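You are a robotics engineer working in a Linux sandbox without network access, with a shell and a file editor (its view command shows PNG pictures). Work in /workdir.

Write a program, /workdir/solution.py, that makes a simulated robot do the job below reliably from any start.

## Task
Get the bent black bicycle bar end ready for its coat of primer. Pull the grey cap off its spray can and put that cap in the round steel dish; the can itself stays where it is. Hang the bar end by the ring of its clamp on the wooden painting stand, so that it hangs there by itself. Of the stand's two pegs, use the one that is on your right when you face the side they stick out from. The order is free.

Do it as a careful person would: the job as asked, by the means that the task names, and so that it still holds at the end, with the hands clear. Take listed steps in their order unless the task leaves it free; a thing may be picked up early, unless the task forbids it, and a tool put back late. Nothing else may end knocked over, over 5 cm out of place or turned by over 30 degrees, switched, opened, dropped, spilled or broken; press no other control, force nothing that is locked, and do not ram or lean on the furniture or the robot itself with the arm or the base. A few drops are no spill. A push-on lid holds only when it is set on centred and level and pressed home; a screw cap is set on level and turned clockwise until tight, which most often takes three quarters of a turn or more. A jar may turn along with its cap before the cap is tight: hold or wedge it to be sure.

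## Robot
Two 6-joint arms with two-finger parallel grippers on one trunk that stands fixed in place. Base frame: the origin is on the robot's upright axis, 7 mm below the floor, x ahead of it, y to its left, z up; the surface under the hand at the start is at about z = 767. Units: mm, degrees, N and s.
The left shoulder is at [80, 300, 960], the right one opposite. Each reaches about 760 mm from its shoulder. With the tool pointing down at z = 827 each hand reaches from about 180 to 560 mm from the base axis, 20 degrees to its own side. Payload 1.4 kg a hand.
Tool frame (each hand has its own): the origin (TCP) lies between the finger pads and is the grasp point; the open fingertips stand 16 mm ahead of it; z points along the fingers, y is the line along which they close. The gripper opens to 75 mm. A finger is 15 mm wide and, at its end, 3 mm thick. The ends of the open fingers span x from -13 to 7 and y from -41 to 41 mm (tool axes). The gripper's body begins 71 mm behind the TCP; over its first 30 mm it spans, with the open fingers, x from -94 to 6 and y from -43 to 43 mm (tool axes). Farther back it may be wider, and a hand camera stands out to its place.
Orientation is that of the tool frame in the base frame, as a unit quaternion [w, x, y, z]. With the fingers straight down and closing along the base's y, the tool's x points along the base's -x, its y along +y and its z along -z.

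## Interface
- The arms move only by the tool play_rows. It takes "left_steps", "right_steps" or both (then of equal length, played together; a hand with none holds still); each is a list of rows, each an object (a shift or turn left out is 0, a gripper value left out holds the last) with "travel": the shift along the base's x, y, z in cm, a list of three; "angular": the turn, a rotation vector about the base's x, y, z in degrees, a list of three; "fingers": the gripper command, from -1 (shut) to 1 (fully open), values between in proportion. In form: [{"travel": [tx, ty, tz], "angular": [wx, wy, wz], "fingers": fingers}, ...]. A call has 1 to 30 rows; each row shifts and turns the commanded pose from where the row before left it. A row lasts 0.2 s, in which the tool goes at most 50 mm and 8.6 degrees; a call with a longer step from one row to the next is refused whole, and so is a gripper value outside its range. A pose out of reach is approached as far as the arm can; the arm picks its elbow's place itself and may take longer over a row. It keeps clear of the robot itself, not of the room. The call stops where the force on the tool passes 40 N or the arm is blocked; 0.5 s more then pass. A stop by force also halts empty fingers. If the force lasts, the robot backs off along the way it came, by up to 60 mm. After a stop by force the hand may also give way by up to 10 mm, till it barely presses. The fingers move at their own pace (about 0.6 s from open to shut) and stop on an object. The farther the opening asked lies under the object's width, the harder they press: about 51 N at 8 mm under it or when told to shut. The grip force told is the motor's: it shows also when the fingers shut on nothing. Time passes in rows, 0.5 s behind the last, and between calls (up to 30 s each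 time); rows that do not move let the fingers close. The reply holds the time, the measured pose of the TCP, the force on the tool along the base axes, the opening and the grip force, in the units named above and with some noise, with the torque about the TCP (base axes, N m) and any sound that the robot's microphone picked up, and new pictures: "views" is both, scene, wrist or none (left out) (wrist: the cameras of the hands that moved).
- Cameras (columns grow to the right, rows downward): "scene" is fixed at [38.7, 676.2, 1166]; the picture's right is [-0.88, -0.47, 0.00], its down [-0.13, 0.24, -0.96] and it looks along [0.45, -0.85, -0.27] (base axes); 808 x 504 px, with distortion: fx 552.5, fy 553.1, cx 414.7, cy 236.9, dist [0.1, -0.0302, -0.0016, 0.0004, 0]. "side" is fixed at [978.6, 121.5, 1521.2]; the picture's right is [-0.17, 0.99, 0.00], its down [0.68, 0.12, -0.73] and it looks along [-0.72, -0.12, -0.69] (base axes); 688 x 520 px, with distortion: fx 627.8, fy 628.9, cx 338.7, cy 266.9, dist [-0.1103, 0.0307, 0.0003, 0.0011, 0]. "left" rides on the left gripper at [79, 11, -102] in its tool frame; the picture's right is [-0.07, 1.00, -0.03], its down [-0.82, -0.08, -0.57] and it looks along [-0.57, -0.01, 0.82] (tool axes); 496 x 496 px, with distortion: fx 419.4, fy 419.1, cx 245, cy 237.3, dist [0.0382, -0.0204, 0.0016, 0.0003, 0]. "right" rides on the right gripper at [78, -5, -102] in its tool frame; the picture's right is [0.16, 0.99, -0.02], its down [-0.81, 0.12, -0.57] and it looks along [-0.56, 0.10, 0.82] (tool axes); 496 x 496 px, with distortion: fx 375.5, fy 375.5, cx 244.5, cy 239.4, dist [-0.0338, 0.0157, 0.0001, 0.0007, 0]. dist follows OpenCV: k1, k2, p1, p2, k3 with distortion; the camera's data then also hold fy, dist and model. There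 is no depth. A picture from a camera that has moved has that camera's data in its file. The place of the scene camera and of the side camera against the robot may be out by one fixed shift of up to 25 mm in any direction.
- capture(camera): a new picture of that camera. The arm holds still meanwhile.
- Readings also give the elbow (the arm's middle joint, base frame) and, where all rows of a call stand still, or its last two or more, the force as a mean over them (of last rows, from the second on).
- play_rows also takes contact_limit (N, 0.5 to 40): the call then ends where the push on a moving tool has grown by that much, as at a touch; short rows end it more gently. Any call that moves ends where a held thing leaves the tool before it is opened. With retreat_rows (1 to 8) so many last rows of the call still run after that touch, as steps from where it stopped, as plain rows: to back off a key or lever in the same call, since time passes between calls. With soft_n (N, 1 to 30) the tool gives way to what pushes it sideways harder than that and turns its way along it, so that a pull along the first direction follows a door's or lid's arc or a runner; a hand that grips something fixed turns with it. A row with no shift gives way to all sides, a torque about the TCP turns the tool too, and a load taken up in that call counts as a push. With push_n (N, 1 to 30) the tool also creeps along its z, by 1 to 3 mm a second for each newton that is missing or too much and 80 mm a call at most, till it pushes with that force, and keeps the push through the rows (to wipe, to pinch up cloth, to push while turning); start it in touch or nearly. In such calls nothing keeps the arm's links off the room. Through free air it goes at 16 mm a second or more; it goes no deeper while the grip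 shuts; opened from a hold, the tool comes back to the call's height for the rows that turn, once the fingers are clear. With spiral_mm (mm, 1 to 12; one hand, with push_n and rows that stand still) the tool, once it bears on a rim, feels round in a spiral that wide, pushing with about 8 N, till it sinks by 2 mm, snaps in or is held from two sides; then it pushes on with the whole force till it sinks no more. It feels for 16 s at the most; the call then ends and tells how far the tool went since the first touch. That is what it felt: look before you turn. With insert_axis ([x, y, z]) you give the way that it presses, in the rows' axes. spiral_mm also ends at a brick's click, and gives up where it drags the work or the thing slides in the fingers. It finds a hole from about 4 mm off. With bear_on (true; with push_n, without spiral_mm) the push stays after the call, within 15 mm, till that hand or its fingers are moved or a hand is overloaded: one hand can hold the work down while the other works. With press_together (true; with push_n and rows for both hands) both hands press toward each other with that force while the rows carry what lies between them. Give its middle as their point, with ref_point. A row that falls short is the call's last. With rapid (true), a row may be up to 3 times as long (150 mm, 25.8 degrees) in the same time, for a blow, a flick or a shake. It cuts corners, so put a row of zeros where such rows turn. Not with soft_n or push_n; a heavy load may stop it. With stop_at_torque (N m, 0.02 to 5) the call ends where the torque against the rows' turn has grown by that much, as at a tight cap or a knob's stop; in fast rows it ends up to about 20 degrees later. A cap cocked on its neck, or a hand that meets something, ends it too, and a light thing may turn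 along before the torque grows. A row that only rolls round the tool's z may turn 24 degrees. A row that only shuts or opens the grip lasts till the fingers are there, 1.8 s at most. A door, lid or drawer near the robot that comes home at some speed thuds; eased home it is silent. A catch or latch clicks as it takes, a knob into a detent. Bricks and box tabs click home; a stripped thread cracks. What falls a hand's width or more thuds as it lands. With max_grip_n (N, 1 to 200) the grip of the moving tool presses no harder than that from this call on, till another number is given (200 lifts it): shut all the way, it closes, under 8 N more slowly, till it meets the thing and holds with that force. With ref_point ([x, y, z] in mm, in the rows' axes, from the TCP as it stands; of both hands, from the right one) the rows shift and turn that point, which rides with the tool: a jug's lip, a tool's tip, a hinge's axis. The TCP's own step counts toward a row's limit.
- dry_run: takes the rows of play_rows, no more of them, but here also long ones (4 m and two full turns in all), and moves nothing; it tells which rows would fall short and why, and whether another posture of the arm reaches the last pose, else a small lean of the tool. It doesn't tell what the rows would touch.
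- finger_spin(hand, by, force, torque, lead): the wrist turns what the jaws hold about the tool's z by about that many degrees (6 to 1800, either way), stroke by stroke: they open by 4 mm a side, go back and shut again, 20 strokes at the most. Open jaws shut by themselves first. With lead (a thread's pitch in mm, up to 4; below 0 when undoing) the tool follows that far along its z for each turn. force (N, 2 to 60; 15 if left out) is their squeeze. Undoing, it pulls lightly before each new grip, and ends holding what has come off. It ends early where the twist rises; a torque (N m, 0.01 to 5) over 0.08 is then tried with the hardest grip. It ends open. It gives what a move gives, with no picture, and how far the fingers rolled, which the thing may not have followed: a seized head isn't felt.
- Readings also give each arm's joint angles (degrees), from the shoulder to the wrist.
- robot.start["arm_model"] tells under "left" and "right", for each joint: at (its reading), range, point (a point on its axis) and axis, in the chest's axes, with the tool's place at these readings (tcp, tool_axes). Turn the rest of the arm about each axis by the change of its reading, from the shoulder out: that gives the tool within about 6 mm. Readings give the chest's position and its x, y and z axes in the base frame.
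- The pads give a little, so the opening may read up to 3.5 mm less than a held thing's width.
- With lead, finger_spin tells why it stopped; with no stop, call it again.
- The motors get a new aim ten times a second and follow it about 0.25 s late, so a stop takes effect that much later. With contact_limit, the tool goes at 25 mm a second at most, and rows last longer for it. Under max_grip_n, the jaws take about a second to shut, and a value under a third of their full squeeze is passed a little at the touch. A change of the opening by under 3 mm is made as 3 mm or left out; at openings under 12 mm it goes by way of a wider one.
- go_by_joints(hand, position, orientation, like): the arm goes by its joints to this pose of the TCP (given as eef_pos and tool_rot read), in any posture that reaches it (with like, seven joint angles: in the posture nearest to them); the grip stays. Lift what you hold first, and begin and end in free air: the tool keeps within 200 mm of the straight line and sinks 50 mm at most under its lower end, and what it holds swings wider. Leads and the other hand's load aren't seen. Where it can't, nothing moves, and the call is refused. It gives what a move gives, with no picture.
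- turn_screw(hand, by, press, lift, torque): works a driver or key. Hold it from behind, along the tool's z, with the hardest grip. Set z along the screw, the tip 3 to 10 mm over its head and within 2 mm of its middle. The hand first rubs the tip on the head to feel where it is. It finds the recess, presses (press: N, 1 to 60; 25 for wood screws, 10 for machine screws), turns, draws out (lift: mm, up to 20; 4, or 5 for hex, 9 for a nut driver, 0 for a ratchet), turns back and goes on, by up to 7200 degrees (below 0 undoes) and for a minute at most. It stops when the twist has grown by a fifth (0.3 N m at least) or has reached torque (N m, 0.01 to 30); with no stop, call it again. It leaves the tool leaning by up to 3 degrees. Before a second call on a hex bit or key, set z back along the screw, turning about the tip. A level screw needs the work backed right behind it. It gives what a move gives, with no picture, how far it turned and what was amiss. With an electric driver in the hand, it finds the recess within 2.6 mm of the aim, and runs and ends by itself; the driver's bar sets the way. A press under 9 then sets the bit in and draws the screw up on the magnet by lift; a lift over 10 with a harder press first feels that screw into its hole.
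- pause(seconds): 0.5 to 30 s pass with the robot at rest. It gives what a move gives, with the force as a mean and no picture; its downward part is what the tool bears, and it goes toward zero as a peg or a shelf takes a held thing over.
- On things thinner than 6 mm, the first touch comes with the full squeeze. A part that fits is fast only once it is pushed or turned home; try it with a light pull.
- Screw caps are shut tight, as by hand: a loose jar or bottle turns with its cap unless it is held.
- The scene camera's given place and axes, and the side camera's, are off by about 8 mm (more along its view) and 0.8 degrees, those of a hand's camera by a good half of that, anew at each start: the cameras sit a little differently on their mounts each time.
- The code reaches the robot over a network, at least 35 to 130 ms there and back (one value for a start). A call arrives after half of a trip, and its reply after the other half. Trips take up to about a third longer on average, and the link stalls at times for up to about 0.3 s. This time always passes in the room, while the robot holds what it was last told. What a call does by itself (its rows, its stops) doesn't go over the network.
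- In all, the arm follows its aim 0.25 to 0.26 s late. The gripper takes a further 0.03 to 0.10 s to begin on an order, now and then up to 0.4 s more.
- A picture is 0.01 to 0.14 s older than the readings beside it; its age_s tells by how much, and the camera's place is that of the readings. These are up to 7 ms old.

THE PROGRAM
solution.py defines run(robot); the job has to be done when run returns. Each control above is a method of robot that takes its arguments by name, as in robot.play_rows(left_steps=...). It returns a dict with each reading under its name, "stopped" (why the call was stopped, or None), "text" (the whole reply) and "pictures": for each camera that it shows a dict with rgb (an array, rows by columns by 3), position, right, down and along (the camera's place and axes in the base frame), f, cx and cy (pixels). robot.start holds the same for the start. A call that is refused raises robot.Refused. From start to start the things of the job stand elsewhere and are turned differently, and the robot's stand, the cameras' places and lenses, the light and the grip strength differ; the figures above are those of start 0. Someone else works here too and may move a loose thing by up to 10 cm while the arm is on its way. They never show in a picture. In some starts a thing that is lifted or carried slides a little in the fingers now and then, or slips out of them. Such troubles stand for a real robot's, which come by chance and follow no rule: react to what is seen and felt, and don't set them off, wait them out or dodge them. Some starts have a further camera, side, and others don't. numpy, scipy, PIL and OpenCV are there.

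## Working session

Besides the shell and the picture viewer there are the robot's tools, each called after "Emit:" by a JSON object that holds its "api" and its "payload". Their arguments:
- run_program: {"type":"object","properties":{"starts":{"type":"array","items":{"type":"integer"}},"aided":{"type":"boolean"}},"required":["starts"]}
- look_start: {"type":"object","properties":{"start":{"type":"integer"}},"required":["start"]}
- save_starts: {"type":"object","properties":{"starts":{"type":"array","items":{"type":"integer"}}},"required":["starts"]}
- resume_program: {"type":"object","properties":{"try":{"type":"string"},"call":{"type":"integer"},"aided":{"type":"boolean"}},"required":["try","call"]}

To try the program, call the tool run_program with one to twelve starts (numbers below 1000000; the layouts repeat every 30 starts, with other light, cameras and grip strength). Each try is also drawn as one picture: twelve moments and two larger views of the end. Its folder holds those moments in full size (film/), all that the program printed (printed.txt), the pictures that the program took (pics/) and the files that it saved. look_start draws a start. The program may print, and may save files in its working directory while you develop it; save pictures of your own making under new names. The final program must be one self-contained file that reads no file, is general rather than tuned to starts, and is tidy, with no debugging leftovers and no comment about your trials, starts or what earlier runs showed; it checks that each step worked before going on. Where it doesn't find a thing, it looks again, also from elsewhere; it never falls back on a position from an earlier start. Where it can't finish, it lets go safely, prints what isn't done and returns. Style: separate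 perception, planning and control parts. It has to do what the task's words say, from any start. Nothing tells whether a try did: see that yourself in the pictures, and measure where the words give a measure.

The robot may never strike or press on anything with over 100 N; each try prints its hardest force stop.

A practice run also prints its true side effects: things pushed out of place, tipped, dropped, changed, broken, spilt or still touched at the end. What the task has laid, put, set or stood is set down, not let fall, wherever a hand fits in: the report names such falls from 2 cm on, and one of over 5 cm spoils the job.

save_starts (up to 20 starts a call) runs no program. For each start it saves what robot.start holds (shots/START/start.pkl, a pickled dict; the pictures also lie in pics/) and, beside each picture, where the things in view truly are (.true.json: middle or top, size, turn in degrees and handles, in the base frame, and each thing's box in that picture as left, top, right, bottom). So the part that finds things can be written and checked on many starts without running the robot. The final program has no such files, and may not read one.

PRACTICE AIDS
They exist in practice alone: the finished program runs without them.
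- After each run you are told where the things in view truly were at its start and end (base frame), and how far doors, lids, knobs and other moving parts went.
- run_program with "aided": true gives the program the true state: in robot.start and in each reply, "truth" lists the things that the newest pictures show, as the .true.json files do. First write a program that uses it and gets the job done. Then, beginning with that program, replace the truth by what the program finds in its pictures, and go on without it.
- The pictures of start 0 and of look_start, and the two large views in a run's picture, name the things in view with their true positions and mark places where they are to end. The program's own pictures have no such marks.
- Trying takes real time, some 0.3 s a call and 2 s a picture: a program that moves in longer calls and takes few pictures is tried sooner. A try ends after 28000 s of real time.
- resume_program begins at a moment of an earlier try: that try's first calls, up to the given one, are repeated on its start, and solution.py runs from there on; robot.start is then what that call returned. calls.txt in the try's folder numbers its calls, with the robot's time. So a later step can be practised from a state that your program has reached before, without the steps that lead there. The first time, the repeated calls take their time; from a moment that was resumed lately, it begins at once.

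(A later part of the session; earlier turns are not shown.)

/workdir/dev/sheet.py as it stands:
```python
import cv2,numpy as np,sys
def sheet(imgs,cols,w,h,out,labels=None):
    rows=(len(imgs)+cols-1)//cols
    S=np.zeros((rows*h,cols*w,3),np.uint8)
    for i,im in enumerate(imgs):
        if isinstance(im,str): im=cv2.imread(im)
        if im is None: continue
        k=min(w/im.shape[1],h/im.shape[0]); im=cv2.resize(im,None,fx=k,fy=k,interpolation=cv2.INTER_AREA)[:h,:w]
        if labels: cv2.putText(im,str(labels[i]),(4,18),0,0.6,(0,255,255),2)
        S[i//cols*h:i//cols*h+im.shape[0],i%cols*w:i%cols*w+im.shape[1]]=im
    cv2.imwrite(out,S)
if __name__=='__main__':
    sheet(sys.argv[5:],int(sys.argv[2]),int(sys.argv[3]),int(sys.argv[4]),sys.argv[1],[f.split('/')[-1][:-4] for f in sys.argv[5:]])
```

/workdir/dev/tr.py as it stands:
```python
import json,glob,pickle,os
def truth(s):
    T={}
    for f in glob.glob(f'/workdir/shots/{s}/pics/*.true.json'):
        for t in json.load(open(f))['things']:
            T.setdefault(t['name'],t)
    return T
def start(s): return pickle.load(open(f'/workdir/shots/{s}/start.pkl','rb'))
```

View /workdir/dev/s1.jpg

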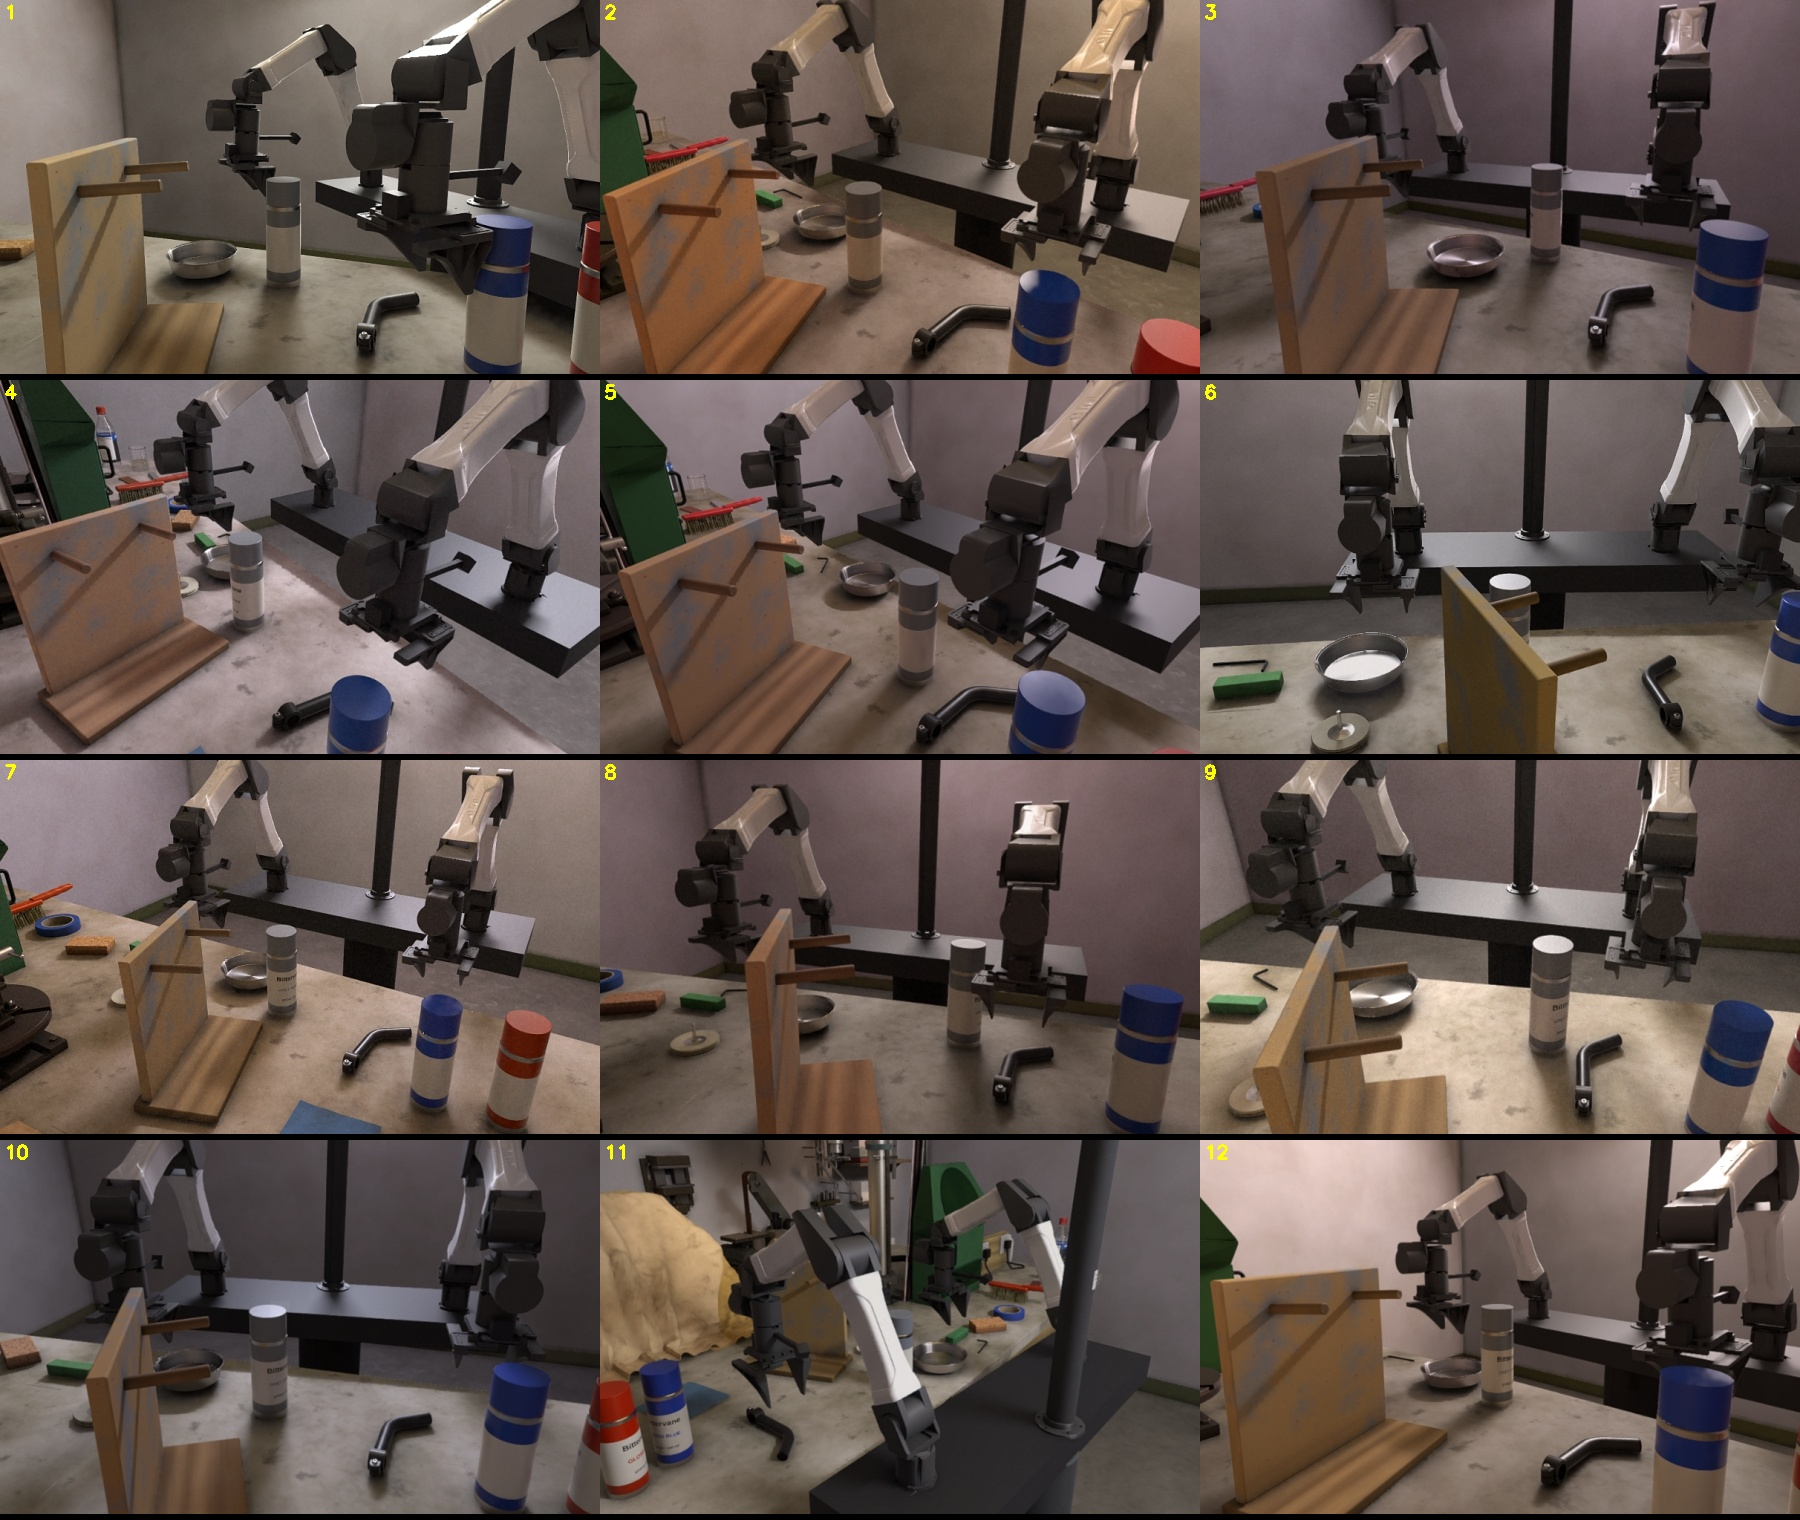

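View /workdir/dev/s2.jpg

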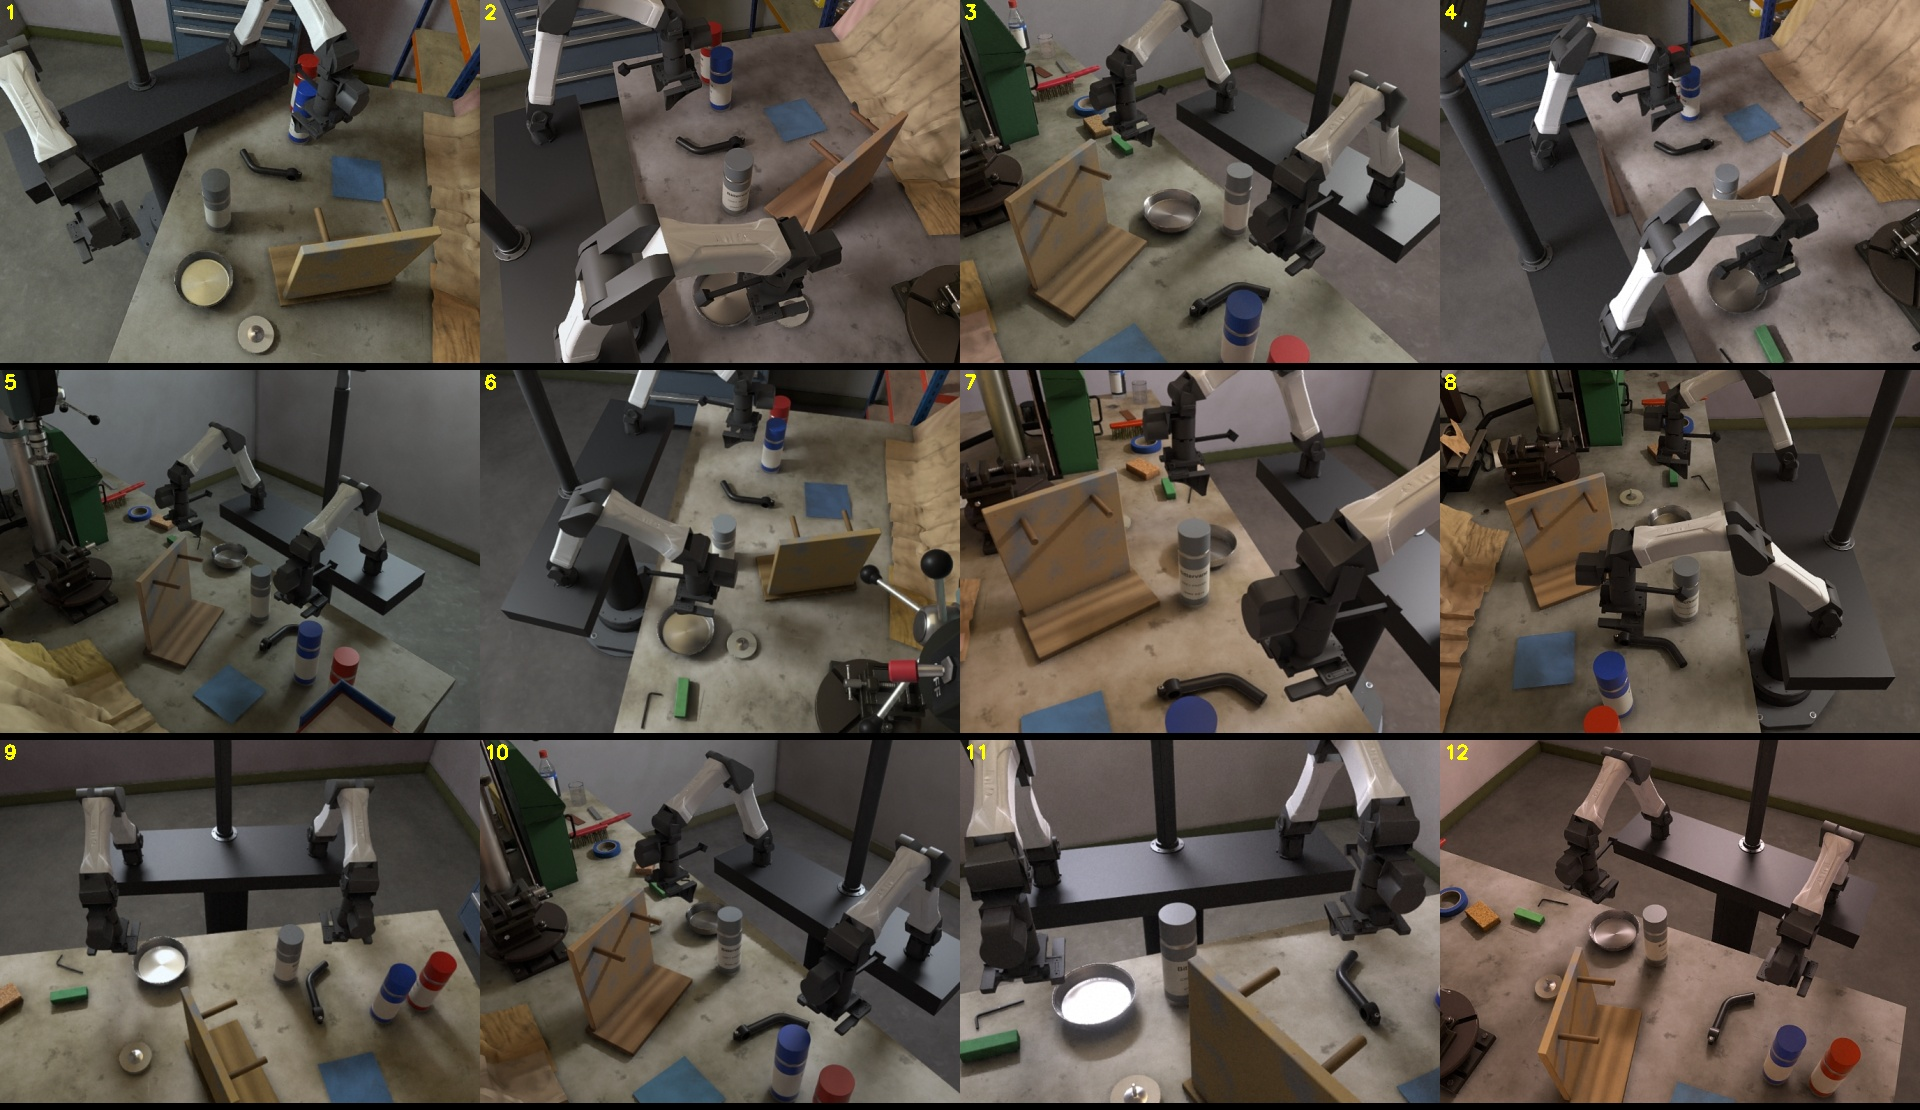

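```bash
cd /workdir/dev && python3 -c "
from sheet import *
L=[13,14,15,19,20,24,25,26,29]
sheet([f'../shots/{s}/pics/000_scene.png' for s in L]+[f'../shots/{s}/pics/000_side.png' for s in [19,20,24]],3,600,380,'s1.jpg',L+[19,20,24])
sheet([f'../shots/{s}/pics/000_left.png' for s in range(0,20)],5,330,330,'s2.jpg',range(0,20))
"
python3 -c "
from tr import *
import numpy as np
for s in range(30):
    T=truth(s); d=start(s)
    print(s,d['left_eef_pos'],d['right_eef_pos'],d['chest position'],T['grey primer spray can']['foot_top_z'][0],[ (n[6:10],T[n]['centre'][:2]) for n in T if 'gloss' in n and 'spray' in n],[round(d['pictures'][c]['f']) for c in ['left','right']],d['pictures']['left']['rgb'].shape[:2])
print(set(n for s in range(40) for n in truth(s)))
"
```

```text
0 [397.7, 298.8, 885.9] [397.1, -301.4, 884.8] [-0.0, -0.1, 959.9] 767.0 [('blue', [529.0, 408.0]), ('red ', [518.0, 528.0])] [419, 376] (496, 496)
1 [398.2, 299.2, 886.4] [394.3, -300.5, 884.2] [-0.1, -0.2, 959.9] 752.0 [('blue', [345.0, 335.0]), ('red ', [254.0, 415.0])] [369, 417] (496, 496)
2 [396.4, 302.2, 885.0] [396.8, -297.2, 884.2] [-0.1, 0.1, 960.1] 752.0 [('blue', [583.0, 343.0]), ('red ', [596.0, 468.0])] [378, 397] (496, 496)
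3 [399.4, 299.6, 885.1] [397.0, -297.4, 884.3] [0.2, -0.1, 960.0] 758.0 [('blue', [629.0, 358.0]), ('red ', [639.0, 475.0])] [374, 388] (496, 496)
4 [397.2, 303.1, 885.2] [396.9, -302.9, 884.3] [-0.0, -0.0, 960.1] 755.0 [('blue', [583.0, 381.0]), ('red ', [585.0, 503.0])] [373, 384] (496, 496)
5 [397.0, 300.5, 885.3] [396.8, -301.5, 884.2] [0.0, -0.0, 960.1] 753.0 [('blue', [520.0, 414.0]), ('red ', [525.0, 541.0])] [422, 418] (496, 496)
6 [393.2, 301.0, 889.5] [396.4, -300.5, 884.3] [0.1, 0.1, 959.9] 750.0 [('blue', [539.0, 327.0]), ('red ', [537.0, 439.0])] [378, 355] (496, 496)
7 [396.9, 299.8, 885.4] [397.2, -299.5, 884.3] [0.1, -0.2, 959.9] 751.0 [('blue', [620.0, 346.0]), ('red ', [602.0, 474.0])] [338, 366] (496, 496)
8 [498.7, 303.0, 893.9] [397.1, -301.1, 884.1] [0.3, 0.1, 960.0] 770.0 [('blue', [550.0, 468.0]), ('red ', [551.0, 585.0])] [389, 338] (496, 496)
9 [397.5, 297.7, 885.6] [397.4, -300.7, 884.3] [0.0, 0.1, 959.9] 762.0 [('blue', [604.0, 398.0]), ('red ', [575.0, 509.0])] [398, 390] (496, 496)
10 [397.5, 301.0, 884.3] [393.4, -302.9, 884.2] [0.1, -0.1, 960.1] 755.0 [('blue', [577.0, 308.0]), ('red ', [587.0, 423.0])] [374, 390] (496, 496)
11 [397.6, 300.4, 884.9] [397.6, -297.7, 883.8] [-0.1, 0.1, 960.1] 763.0 [('blue', [536.0, 472.0]), ('red ', [516.0, 565.0])] [379, 360] (496, 496)
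12 [398.6, 299.9, 884.7] [397.4, -302.7, 884.0] [0.2, -0.0, 960.2] 766.0 [('blue', [623.0, 367.0]), ('red ', [596.0, 482.0])] [385, 342] (496, 496)
13 [396.3, 298.0, 885.2] [396.4, -299.4, 884.1] [-0.0, 0.1, 960.0] 755.0 [('blue', [627.0, 359.0]), ('red ', [624.0, 455.0])] [393, 355] (496, 496)
14 [397.2, 299.2, 885.0] [398.0, -301.1, 884.1] [0.1, -0.2, 959.9] 765.0 [('blue', [619.0, 362.0]), ('red ', [594.0, 459.0])] [410, 436] (496, 496)
15 [398.0, 298.3, 884.9] [398.1, -303.1, 884.5] [0.1, -0.0, 960.0] 754.0 [('blue', [660.0, 337.0]), ('red ', [653.0, 450.0])] [404, 371] (496, 496)
16 [399.3, 296.6, 886.2] [396.9, -301.1, 884.7] [-0.2, -0.2, 959.9] 760.0 [('blue', [529.0, 368.0]), ('red ', [546.0, 492.0])] [417, 394] (496, 496)
17 [397.7, 303.0, 885.4] [397.8, -303.5, 884.1] [-0.0, -0.2, 960.0] 762.0 [('blue', [594.0, 379.0]), ('red ', [596.0, 507.0])] [369, 384] (496, 496)
18 [398.8, 301.5, 885.1] [397.7, -301.9, 884.2] [0.1, -0.1, 960.2] 761.0 [('blue', [595.0, 412.0]), ('red ', [616.0, 514.0])] [401, 428] (496, 496)
19 [307.1, 302.2, 885.1] [396.3, -302.2, 884.1] [-0.2, -0.2, 959.8] 761.0 [('blue', [200.0, 623.0])] [400, 416] (496, 496)
20 [496.0, 297.0, 884.2] [396.5, -299.1, 884.1] [0.0, -0.1, 959.9] 754.0 [('blue', [374.0, 358.0]), ('red ', [319.0, 442.0])] [368, 368] (496, 496)
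21 [397.8, 302.6, 885.0] [396.8, -300.7, 884.7] [0.0, -0.1, 960.1] 758.0 [('blue', [602.0, 325.0]), ('red ', [611.0, 438.0])] [419, 382] (496, 496)
22 [396.8, 300.3, 885.1] [396.2, -300.7, 884.5] [0.0, 0.0, 960.1] 761.0 [('blue', [658.0, 356.0]), ('red ', [662.0, 480.0])] [384, 424] (496, 496)
23 [397.1, 301.0, 886.2] [398.2, -296.9, 884.4] [-0.0, 0.0, 960.0] 766.0 [('blue', [576.0, 353.0]), ('red ', [568.0, 466.0])] [425, 420] (496, 496)
24 [497.4, 301.2, 886.5] [397.6, -303.0, 884.4] [-0.1, 0.0, 960.0] 750.0 [('blue', [370.0, 383.0]), ('red ', [268.0, 466.0])] [388, 420] (496, 496)
25 [396.4, 303.7, 884.9] [397.9, -303.0, 884.5] [-0.0, 0.0, 960.0] 751.0 [('blue', [580.0, 399.0]), ('red ', [590.0, 505.0])] [403, 359] (496, 496)
26 [496.7, 301.8, 885.5] [396.3, -302.6, 884.1] [0.1, 0.0, 959.8] 754.0 [('blue', [400.0, 324.0]), ('red ', [312.0, 417.0])] [369, 401] (496, 496)
27 [397.5, 301.4, 884.8] [396.8, -302.4, 884.1] [-0.0, -0.1, 960.1] 757.0 [('blue', [599.0, 348.0]), ('red ', [603.0, 450.0])] [409, 392] (496, 496)
28 [397.7, 299.2, 885.4] [397.7, -300.6, 884.2] [-0.1, 0.2, 960.0] 761.0 [('blue', [511.0, 400.0]), ('red ', [518.0, 522.0])] [399, 400] (496, 496)
29 [397.0, 299.1, 885.0] [397.5, -297.5, 884.0] [-0.1, 0.0, 960.1] 766.0 [('blue', [572.0, 450.0]), ('red ', [568.0, 542.0])] [346, 367] (496, 496)
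{'grey primer can cap', 'bar of polishing compound', 'gloss red spray can', 'hex key', 'right bar end', 'table vice screw', 'polishing mop', 'steel parts dish', 'gloss red can cap', 'grey primer spray can', 'painting stand', 'masking tape', 'gloss blue spray can', 'gloss blue can cap', 'right dowel', 'blue rag', 'pinch bolt', 'sanding block'}
```

View /workdir/dev/s1.jpg

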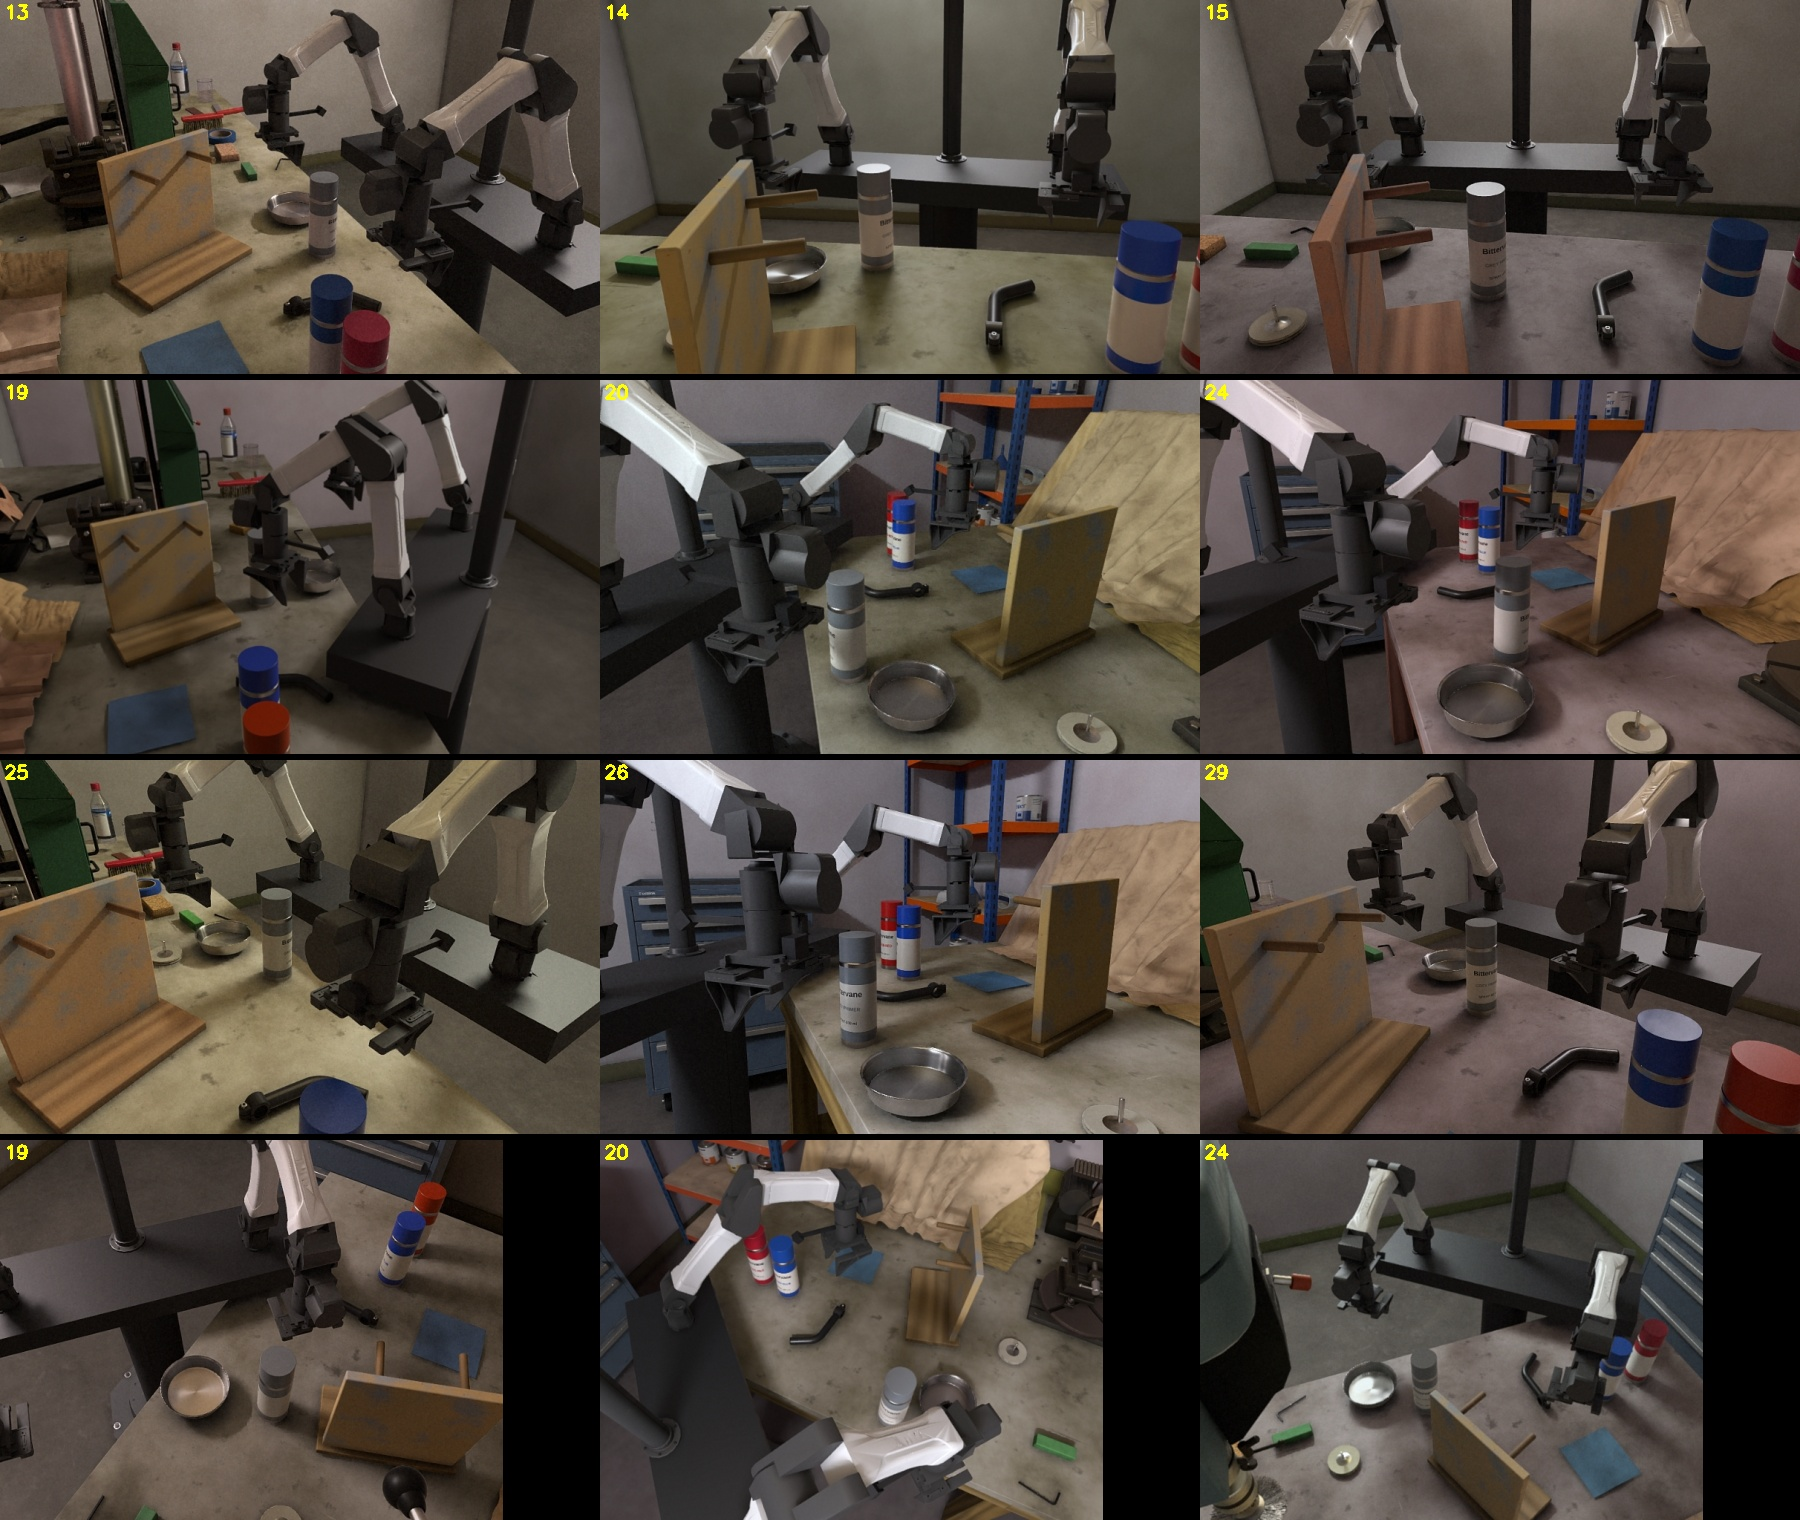

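View /workdir/dev/s2.jpg

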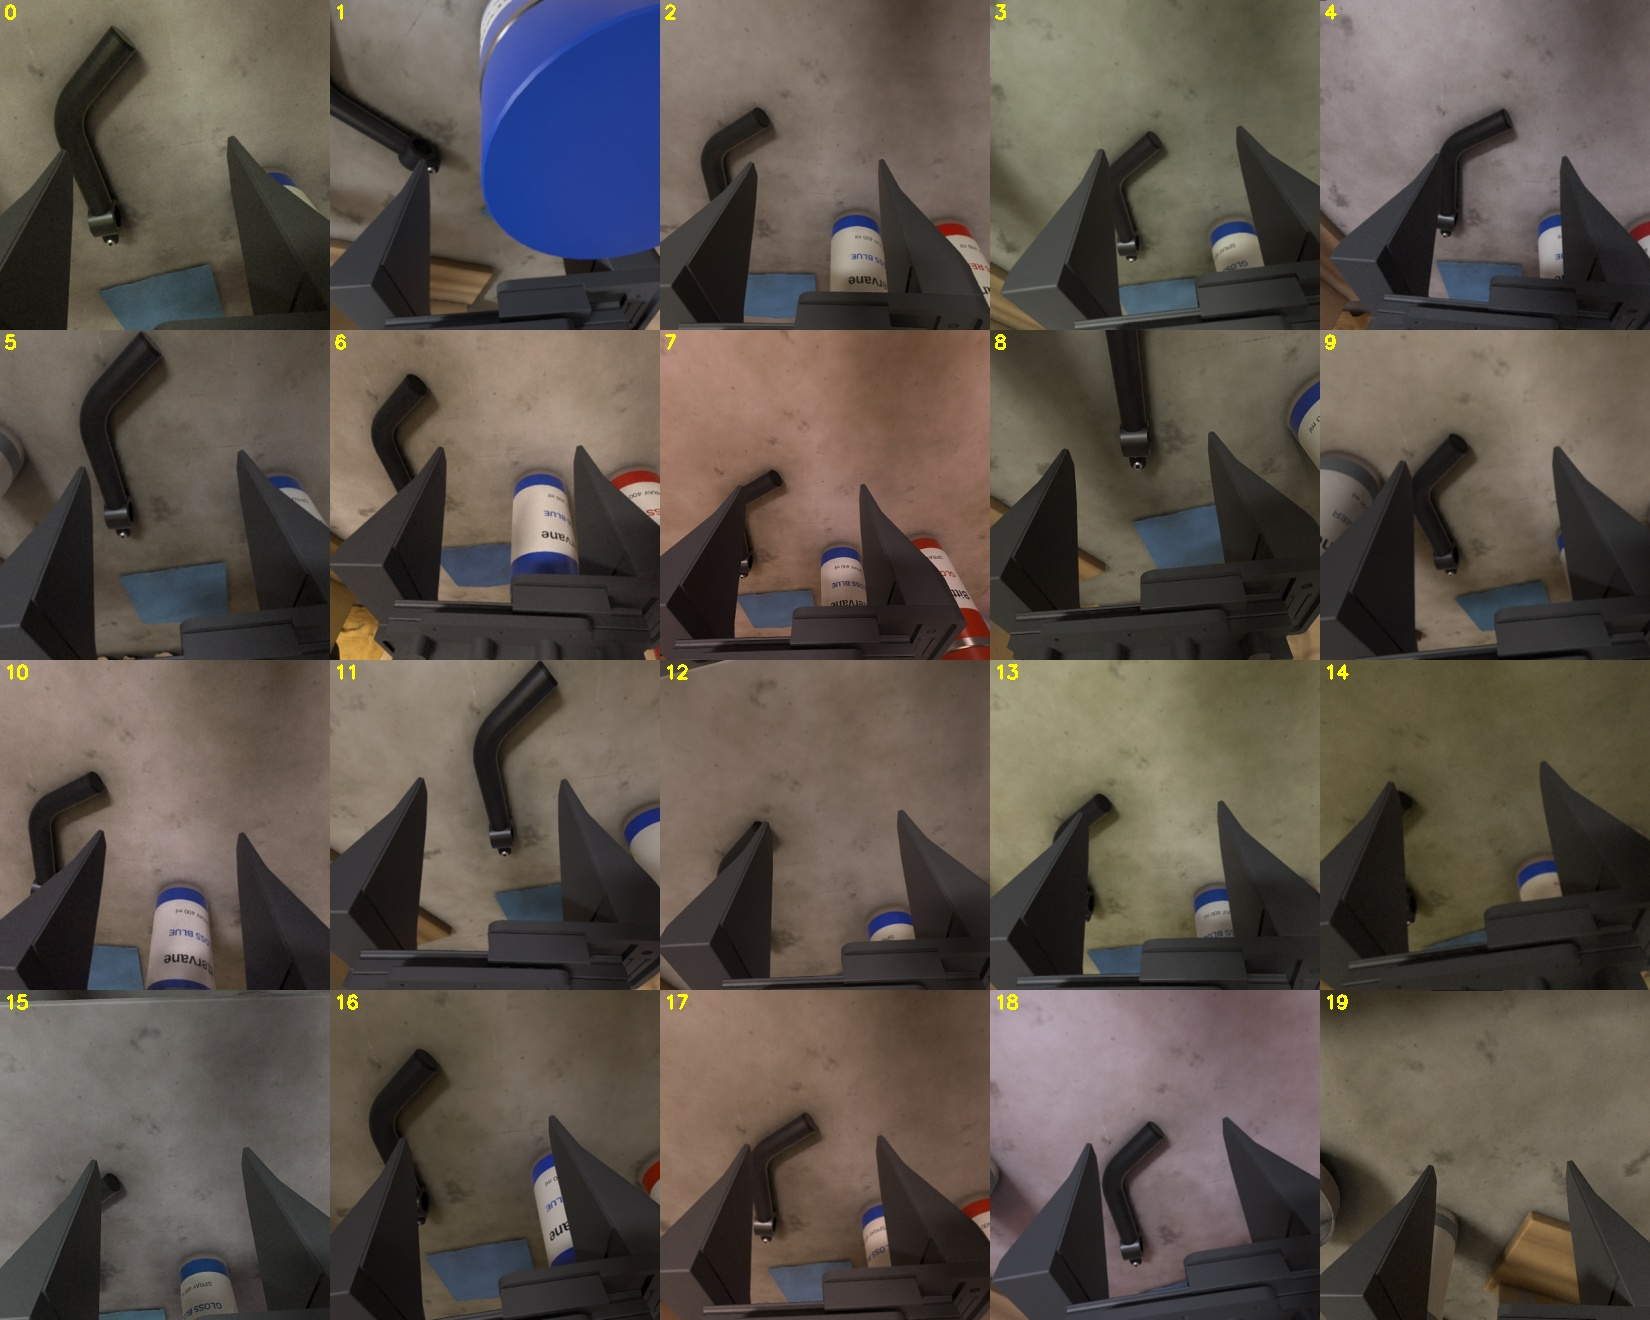

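```bash
cd /workdir && cat > dev/kin0.py <<'E'
import numpy as np, pickle, time
from scipy.spatial.transform import Rotation as Rot
def quat2R(q): return Rot.from_quat([q[1],q[2],q[3],q[0]]).as_matrix()
def rv(v): return Rot.from_rotvec(np.radians(v)).as_matrix()
def Rz(a): return rv([0,0,a])
def Ry(a): return rv([0,a,0])
DOWN=np.diag([-1.,1,-1])
def toolR(az,tilt,roll=0): return Rz(az)@Ry(-tilt)@DOWN@Rz(roll)
class Bot:
    def __init__(s,robot):
        s.r=robot; s.last=robot.start; s.log=[]
        s.cmd={h:s.pose(h) for h in('left','right')}
    def pose(s,h): return np.array(s.last[h+'_eef_pos']),quat2R(s.last[h+'_tool_rot'])
    def move(s,goals,step=30,hold=2,fingers={},**kw):
        n=1;d={}
        for h,(p,R) in goals.items():
            dp=np.array(p)-s.cmd[h][0]; dr=np.degrees(Rot.from_matrix(R@s.cmd[h][1].T).as_rotvec())
            d[h]=dp,dr; n=max(n,int(np.ceil(max(np.linalg.norm(dp)/step,np.linalg.norm(dr)/7))))
        a={}
        for h,(dp,dr) in d.items():
            rows=[{'travel':list(dp/n/10),'angular':list(dr/n)} for _ in range(n)]+[{'travel':[0,0,0]} for _ in range(hold)]
            if h in fingers: rows[0]['fingers']=fingers[h]
            a[h+'_steps']=rows
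            s.cmd[h]=(np.array(goals[h][0],float),goals[h][1])
        s.last=s.r.play_rows(**a,**kw)
        for h in goals:
            p,R=s.pose(h)
            print(h,'cmd',s.cmd[h][0].round(1),'err',(p-s.cmd[h][0]).round(1),np.degrees(Rot.from_matrix(R@s.cmd[h][1].T).as_rotvec()).round(1),'F',s.last[h+'_force'],'w',s.last[h+'_gripper_width'],s.last[h+'_gripper_force'],s.last[h+'_joint angles'],s.last['stopped'])
        return s.last
    def snap(s,c,tag=''):
        r=s.r.capture(camera=c); s.log.append((tag,c,r)); return r
    def save(s): pickle.dump((s.r.start,s.log),open('log.pkl','wb'))
E
cat dev/kin0.py > solution.py; cat >> solution.py <<'E'
def run(robot):
    import os; print(os.getcwd(), os.listdir('.'), [a for a in dir(robot) if a[0]!='_'])
    b=Bot(robot)
    L,R=b.pose('left')[0],b.pose('right')[0]
    r=b.move({'left':(L+[0,0,150],DOWN),'right':(R+[0,0,150],DOWN)})
    print(r['text']); print(r.keys())
    for i in range(3): b.move({h:b.cmd[h] for h in b.cmd})
    r=b.snap('left'); print(r['text'],r.keys())
    for (x,y,z,az,t) in [(300,200,1060,-10,10),(330,170,1100,-25,25),(350,200,1130,-30,50),(300,330,1080,10,15)]:
        b.move({'left':([x,y,z],toolR(az,t)),'right':([x,-y,z],toolR(-az,t))})
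        for c in('left','right','scene','side'): b.snap(c)
    print(robot.dry_run(left_steps=[{'travel':[0,-30,0]},{'travel':[0,-30,0]}])) 
    print(robot.dry_run(left_steps=[{'travel':[30,0,0]},{'travel':[30,0,0]}])['text']) 
    b.save()
E
```

```text
(no output)
```

Emit:
{"api": "run_program", "payload": {"starts": [0], "aided": true}}

```text
start 0: the program ran to its end; ended at 15 s after 27 calls; force stops 0; side effects: none; picture: runs/003_start0/film.png
truly, at the start (base frame, mm): grey primer spray can middle [437.0, 99.0, 854.0], turned -104.0 degrees; grey primer can cap middle [437.0, 99.0, 946.0], turned -104.0 degrees; steel parts dish middle [421.0, -174.0, 787.0], turned 9.0 degrees; right bar end middle [453.0, 267.0, 781.0], turned -173.0 degrees; right dowel top [634.0, -23.0, 1027.0], turned -157.0 degrees; gloss blue spray can middle [529.0, 408.0, 854.0], turned -37.0 degrees; bar of polishing compound middle [448.0, -438.0, 779.0], turned -87.0 degrees; pinch bolt middle [546.0, 249.0, 787.0], turned -173.0 degrees; gloss blue can cap middle [529.0, 408.0, 946.0], turned -37.0 degrees; polishing mop middle [548.0, -245.0, 790.0], turned -62.0 degrees; hex key middle [358.0, -503.0, 769.0], turned -62.0 degrees; gloss red spray can middle [518.0, 528.0, 854.0], turned -95.0 degrees; gloss red can cap middle [518.0, 528.0, 946.0], turned -95.0 degrees; sanding block middle [421.0, -600.0, 782.0], turned -130.0 degrees; blue rag middle [726.0, 295.0, 768.0], its own corners [[639.0, 355.0, 768.0], [666.0, 208.0, 768.0], [813.0, 235.0, 768.0], [786.0, 381.0, 768.0]], 100% lying open; painting stand middle [699.0, 4.0, 912.0], turned -157.0 degrees
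truly, at the end (base frame, mm): grey primer spray can middle [437.0, 99.0, 854.0], turned -104.0 degrees; grey primer can cap middle [437.0, 99.0, 946.0], turned -104.0 degrees; steel parts dish middle [421.0, -174.0, 787.0], turned 9.0 degrees; right bar end middle [453.0, 267.0, 781.0], turned -173.0 degrees; right dowel top [634.0, -23.0, 1027.0], turned -157.0 degrees; gloss blue can cap middle [529.0, 408.0, 946.0], turned -37.0 degrees; gloss red can cap middle [518.0, 528.0, 946.0], turned -95.0 degrees; gloss blue spray can middle [529.0, 408.0, 854.0], turned -37.0 degrees; bar of polishing compound middle [448.0, -438.0, 779.0], turned -87.0 degrees; hex key middle [358.0, -503.0, 769.0], turned -62.0 degrees; gloss red spray can middle [518.0, 528.0, 854.0], turned -95.0 degrees; pinch bolt middle [546.0, 249.0, 787.0], turned -173.0 degrees; polishing mop middle [548.0, -245.0, 790.0], turned -62.0 degrees; sanding block middle [421.0, -600.0, 782.0], turned -130.0 degrees
 by 11.0 mm and 0.0 degrees; no clear posture reaches the last pose from here)', 'left hand would fall short': 'row 1, 2 (row 1: joint 4 at its end (1 is at the shoulder); short by 11.0 mm and 0.0 degrees; no clear posture reaches the last pose from here)', 'truth': [{'name': 'grey primer spray can', 'centre': [437.0, 99.0, 854.0], 'size': [66.0, 66.0, 175.0], 'yaw': -104.0, 'tilt': 0, 'foot_top_z': [767.0, 942.0]}, {'name': 'grey primer can cap', 'centre': [437.0, 99.0, 946.0], 'size': [65.0, 65.0, 45.0], 'yaw': -104.0, 'tilt': 0, 'foot_top_z': [923.0, 968.0]}, {'name': 'steel parts dish', 'centre': [421.0, -174.0, 787.0], 'size': [159.0, 155.0, 41.0], 'yaw': 9.0, 'tilt': 0, 'foot_top_z': [767.0, 808.0]}, {'name': 'right bar end', 'centre': [453.0, 267.0, 781.0], 'size': [196.0, 83.0,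 33.0], 'yaw': -173.0, 'tilt': 4, 'foot_top_z': [758.0, 804.0]}, {'name': 'right dowel', 'top': [634.0, -23.0, 1027.0], 'size': [12.0, 80.0], 'yaw': -157.0}, {'name': 'gloss blue can cap', 'centre': [529.0, 408.0, 946.0], 'size': [65.0, 65.0, 45.0], 'yaw': -37.0, 'tilt': 0, 'foot_top_z': [923.0, 968.0]}, {'name': 'gloss red can cap', 'centre': [518.0, 528.0, 946.0], 'size': [65.0, 65.0, 45.0], 'yaw': -95.0, 'tilt': 0, 'foot_top_z': [923.0, 968.0]}, {'name': 'gloss blue spray can', 'centre': [529.0, 408.0, 854.0], 'size': [66.0, 66.0, 175.0], 'yaw': -37.0, 'tilt': 0, 'foot_top_z': [767.0, 942.0]}, {'name': 'bar of polishing compound', 'centre': [448.0, -438.0, 779.0], 'size': [100.0, 30.0, 25.0], 'yaw': -87.0, 'tilt': 0, 'foot_top_z': [767.0, 792.0]}, {'name': 'hex key', 'centre': [358.0, -503.0, 769.0], 'size': [95.0, 36.0, 5.0], 'yaw': -62.0, 'tilt': 0, 'foot_top_z': [767.0, 772.0], 'handles': [[340.0, -502.0, 769.0]]}, {'name': 'gloss red spray can', 'centre': [518.0, 528.0, 854.0], 'size': [66.0, 66.0, 175.0], 'yaw': -95.0, 'tilt': 0, 'foot_top_z': [767.0, 942.0]}, {'name': 'pinch bolt', 'centre': [546.0, 249.0, 787.0], 'size': [9.0, 9.0, 23.0], 'yaw': -173.0, 'tilt': 4, 'foot_top_z': [775.0, 799.0]}, {'name': 'polishing mop', 'centre': [548.0, -245.0, 790.0], 'size': [82.0, 82.0, 46.0], 'yaw': -62.0, 'tilt': 0, 'foot_top_z': [767.0, 813.0]}, {'name': 'sanding block', 'centre': [421.0, -600.0, 782.0], 'size': [110.0, 62.0, 30.0], 'yaw': -130.0, 'tilt': 0, 'foot_top_z': [767.0, 797.0]}], 'pictures': {}}
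left hand would fall short: row 1, 2 (row 1: joint 4 at its end (1 is at the shoulder); short by 131.0 mm and 0.0 degrees; no clear posture reaches the last pose from here)
```

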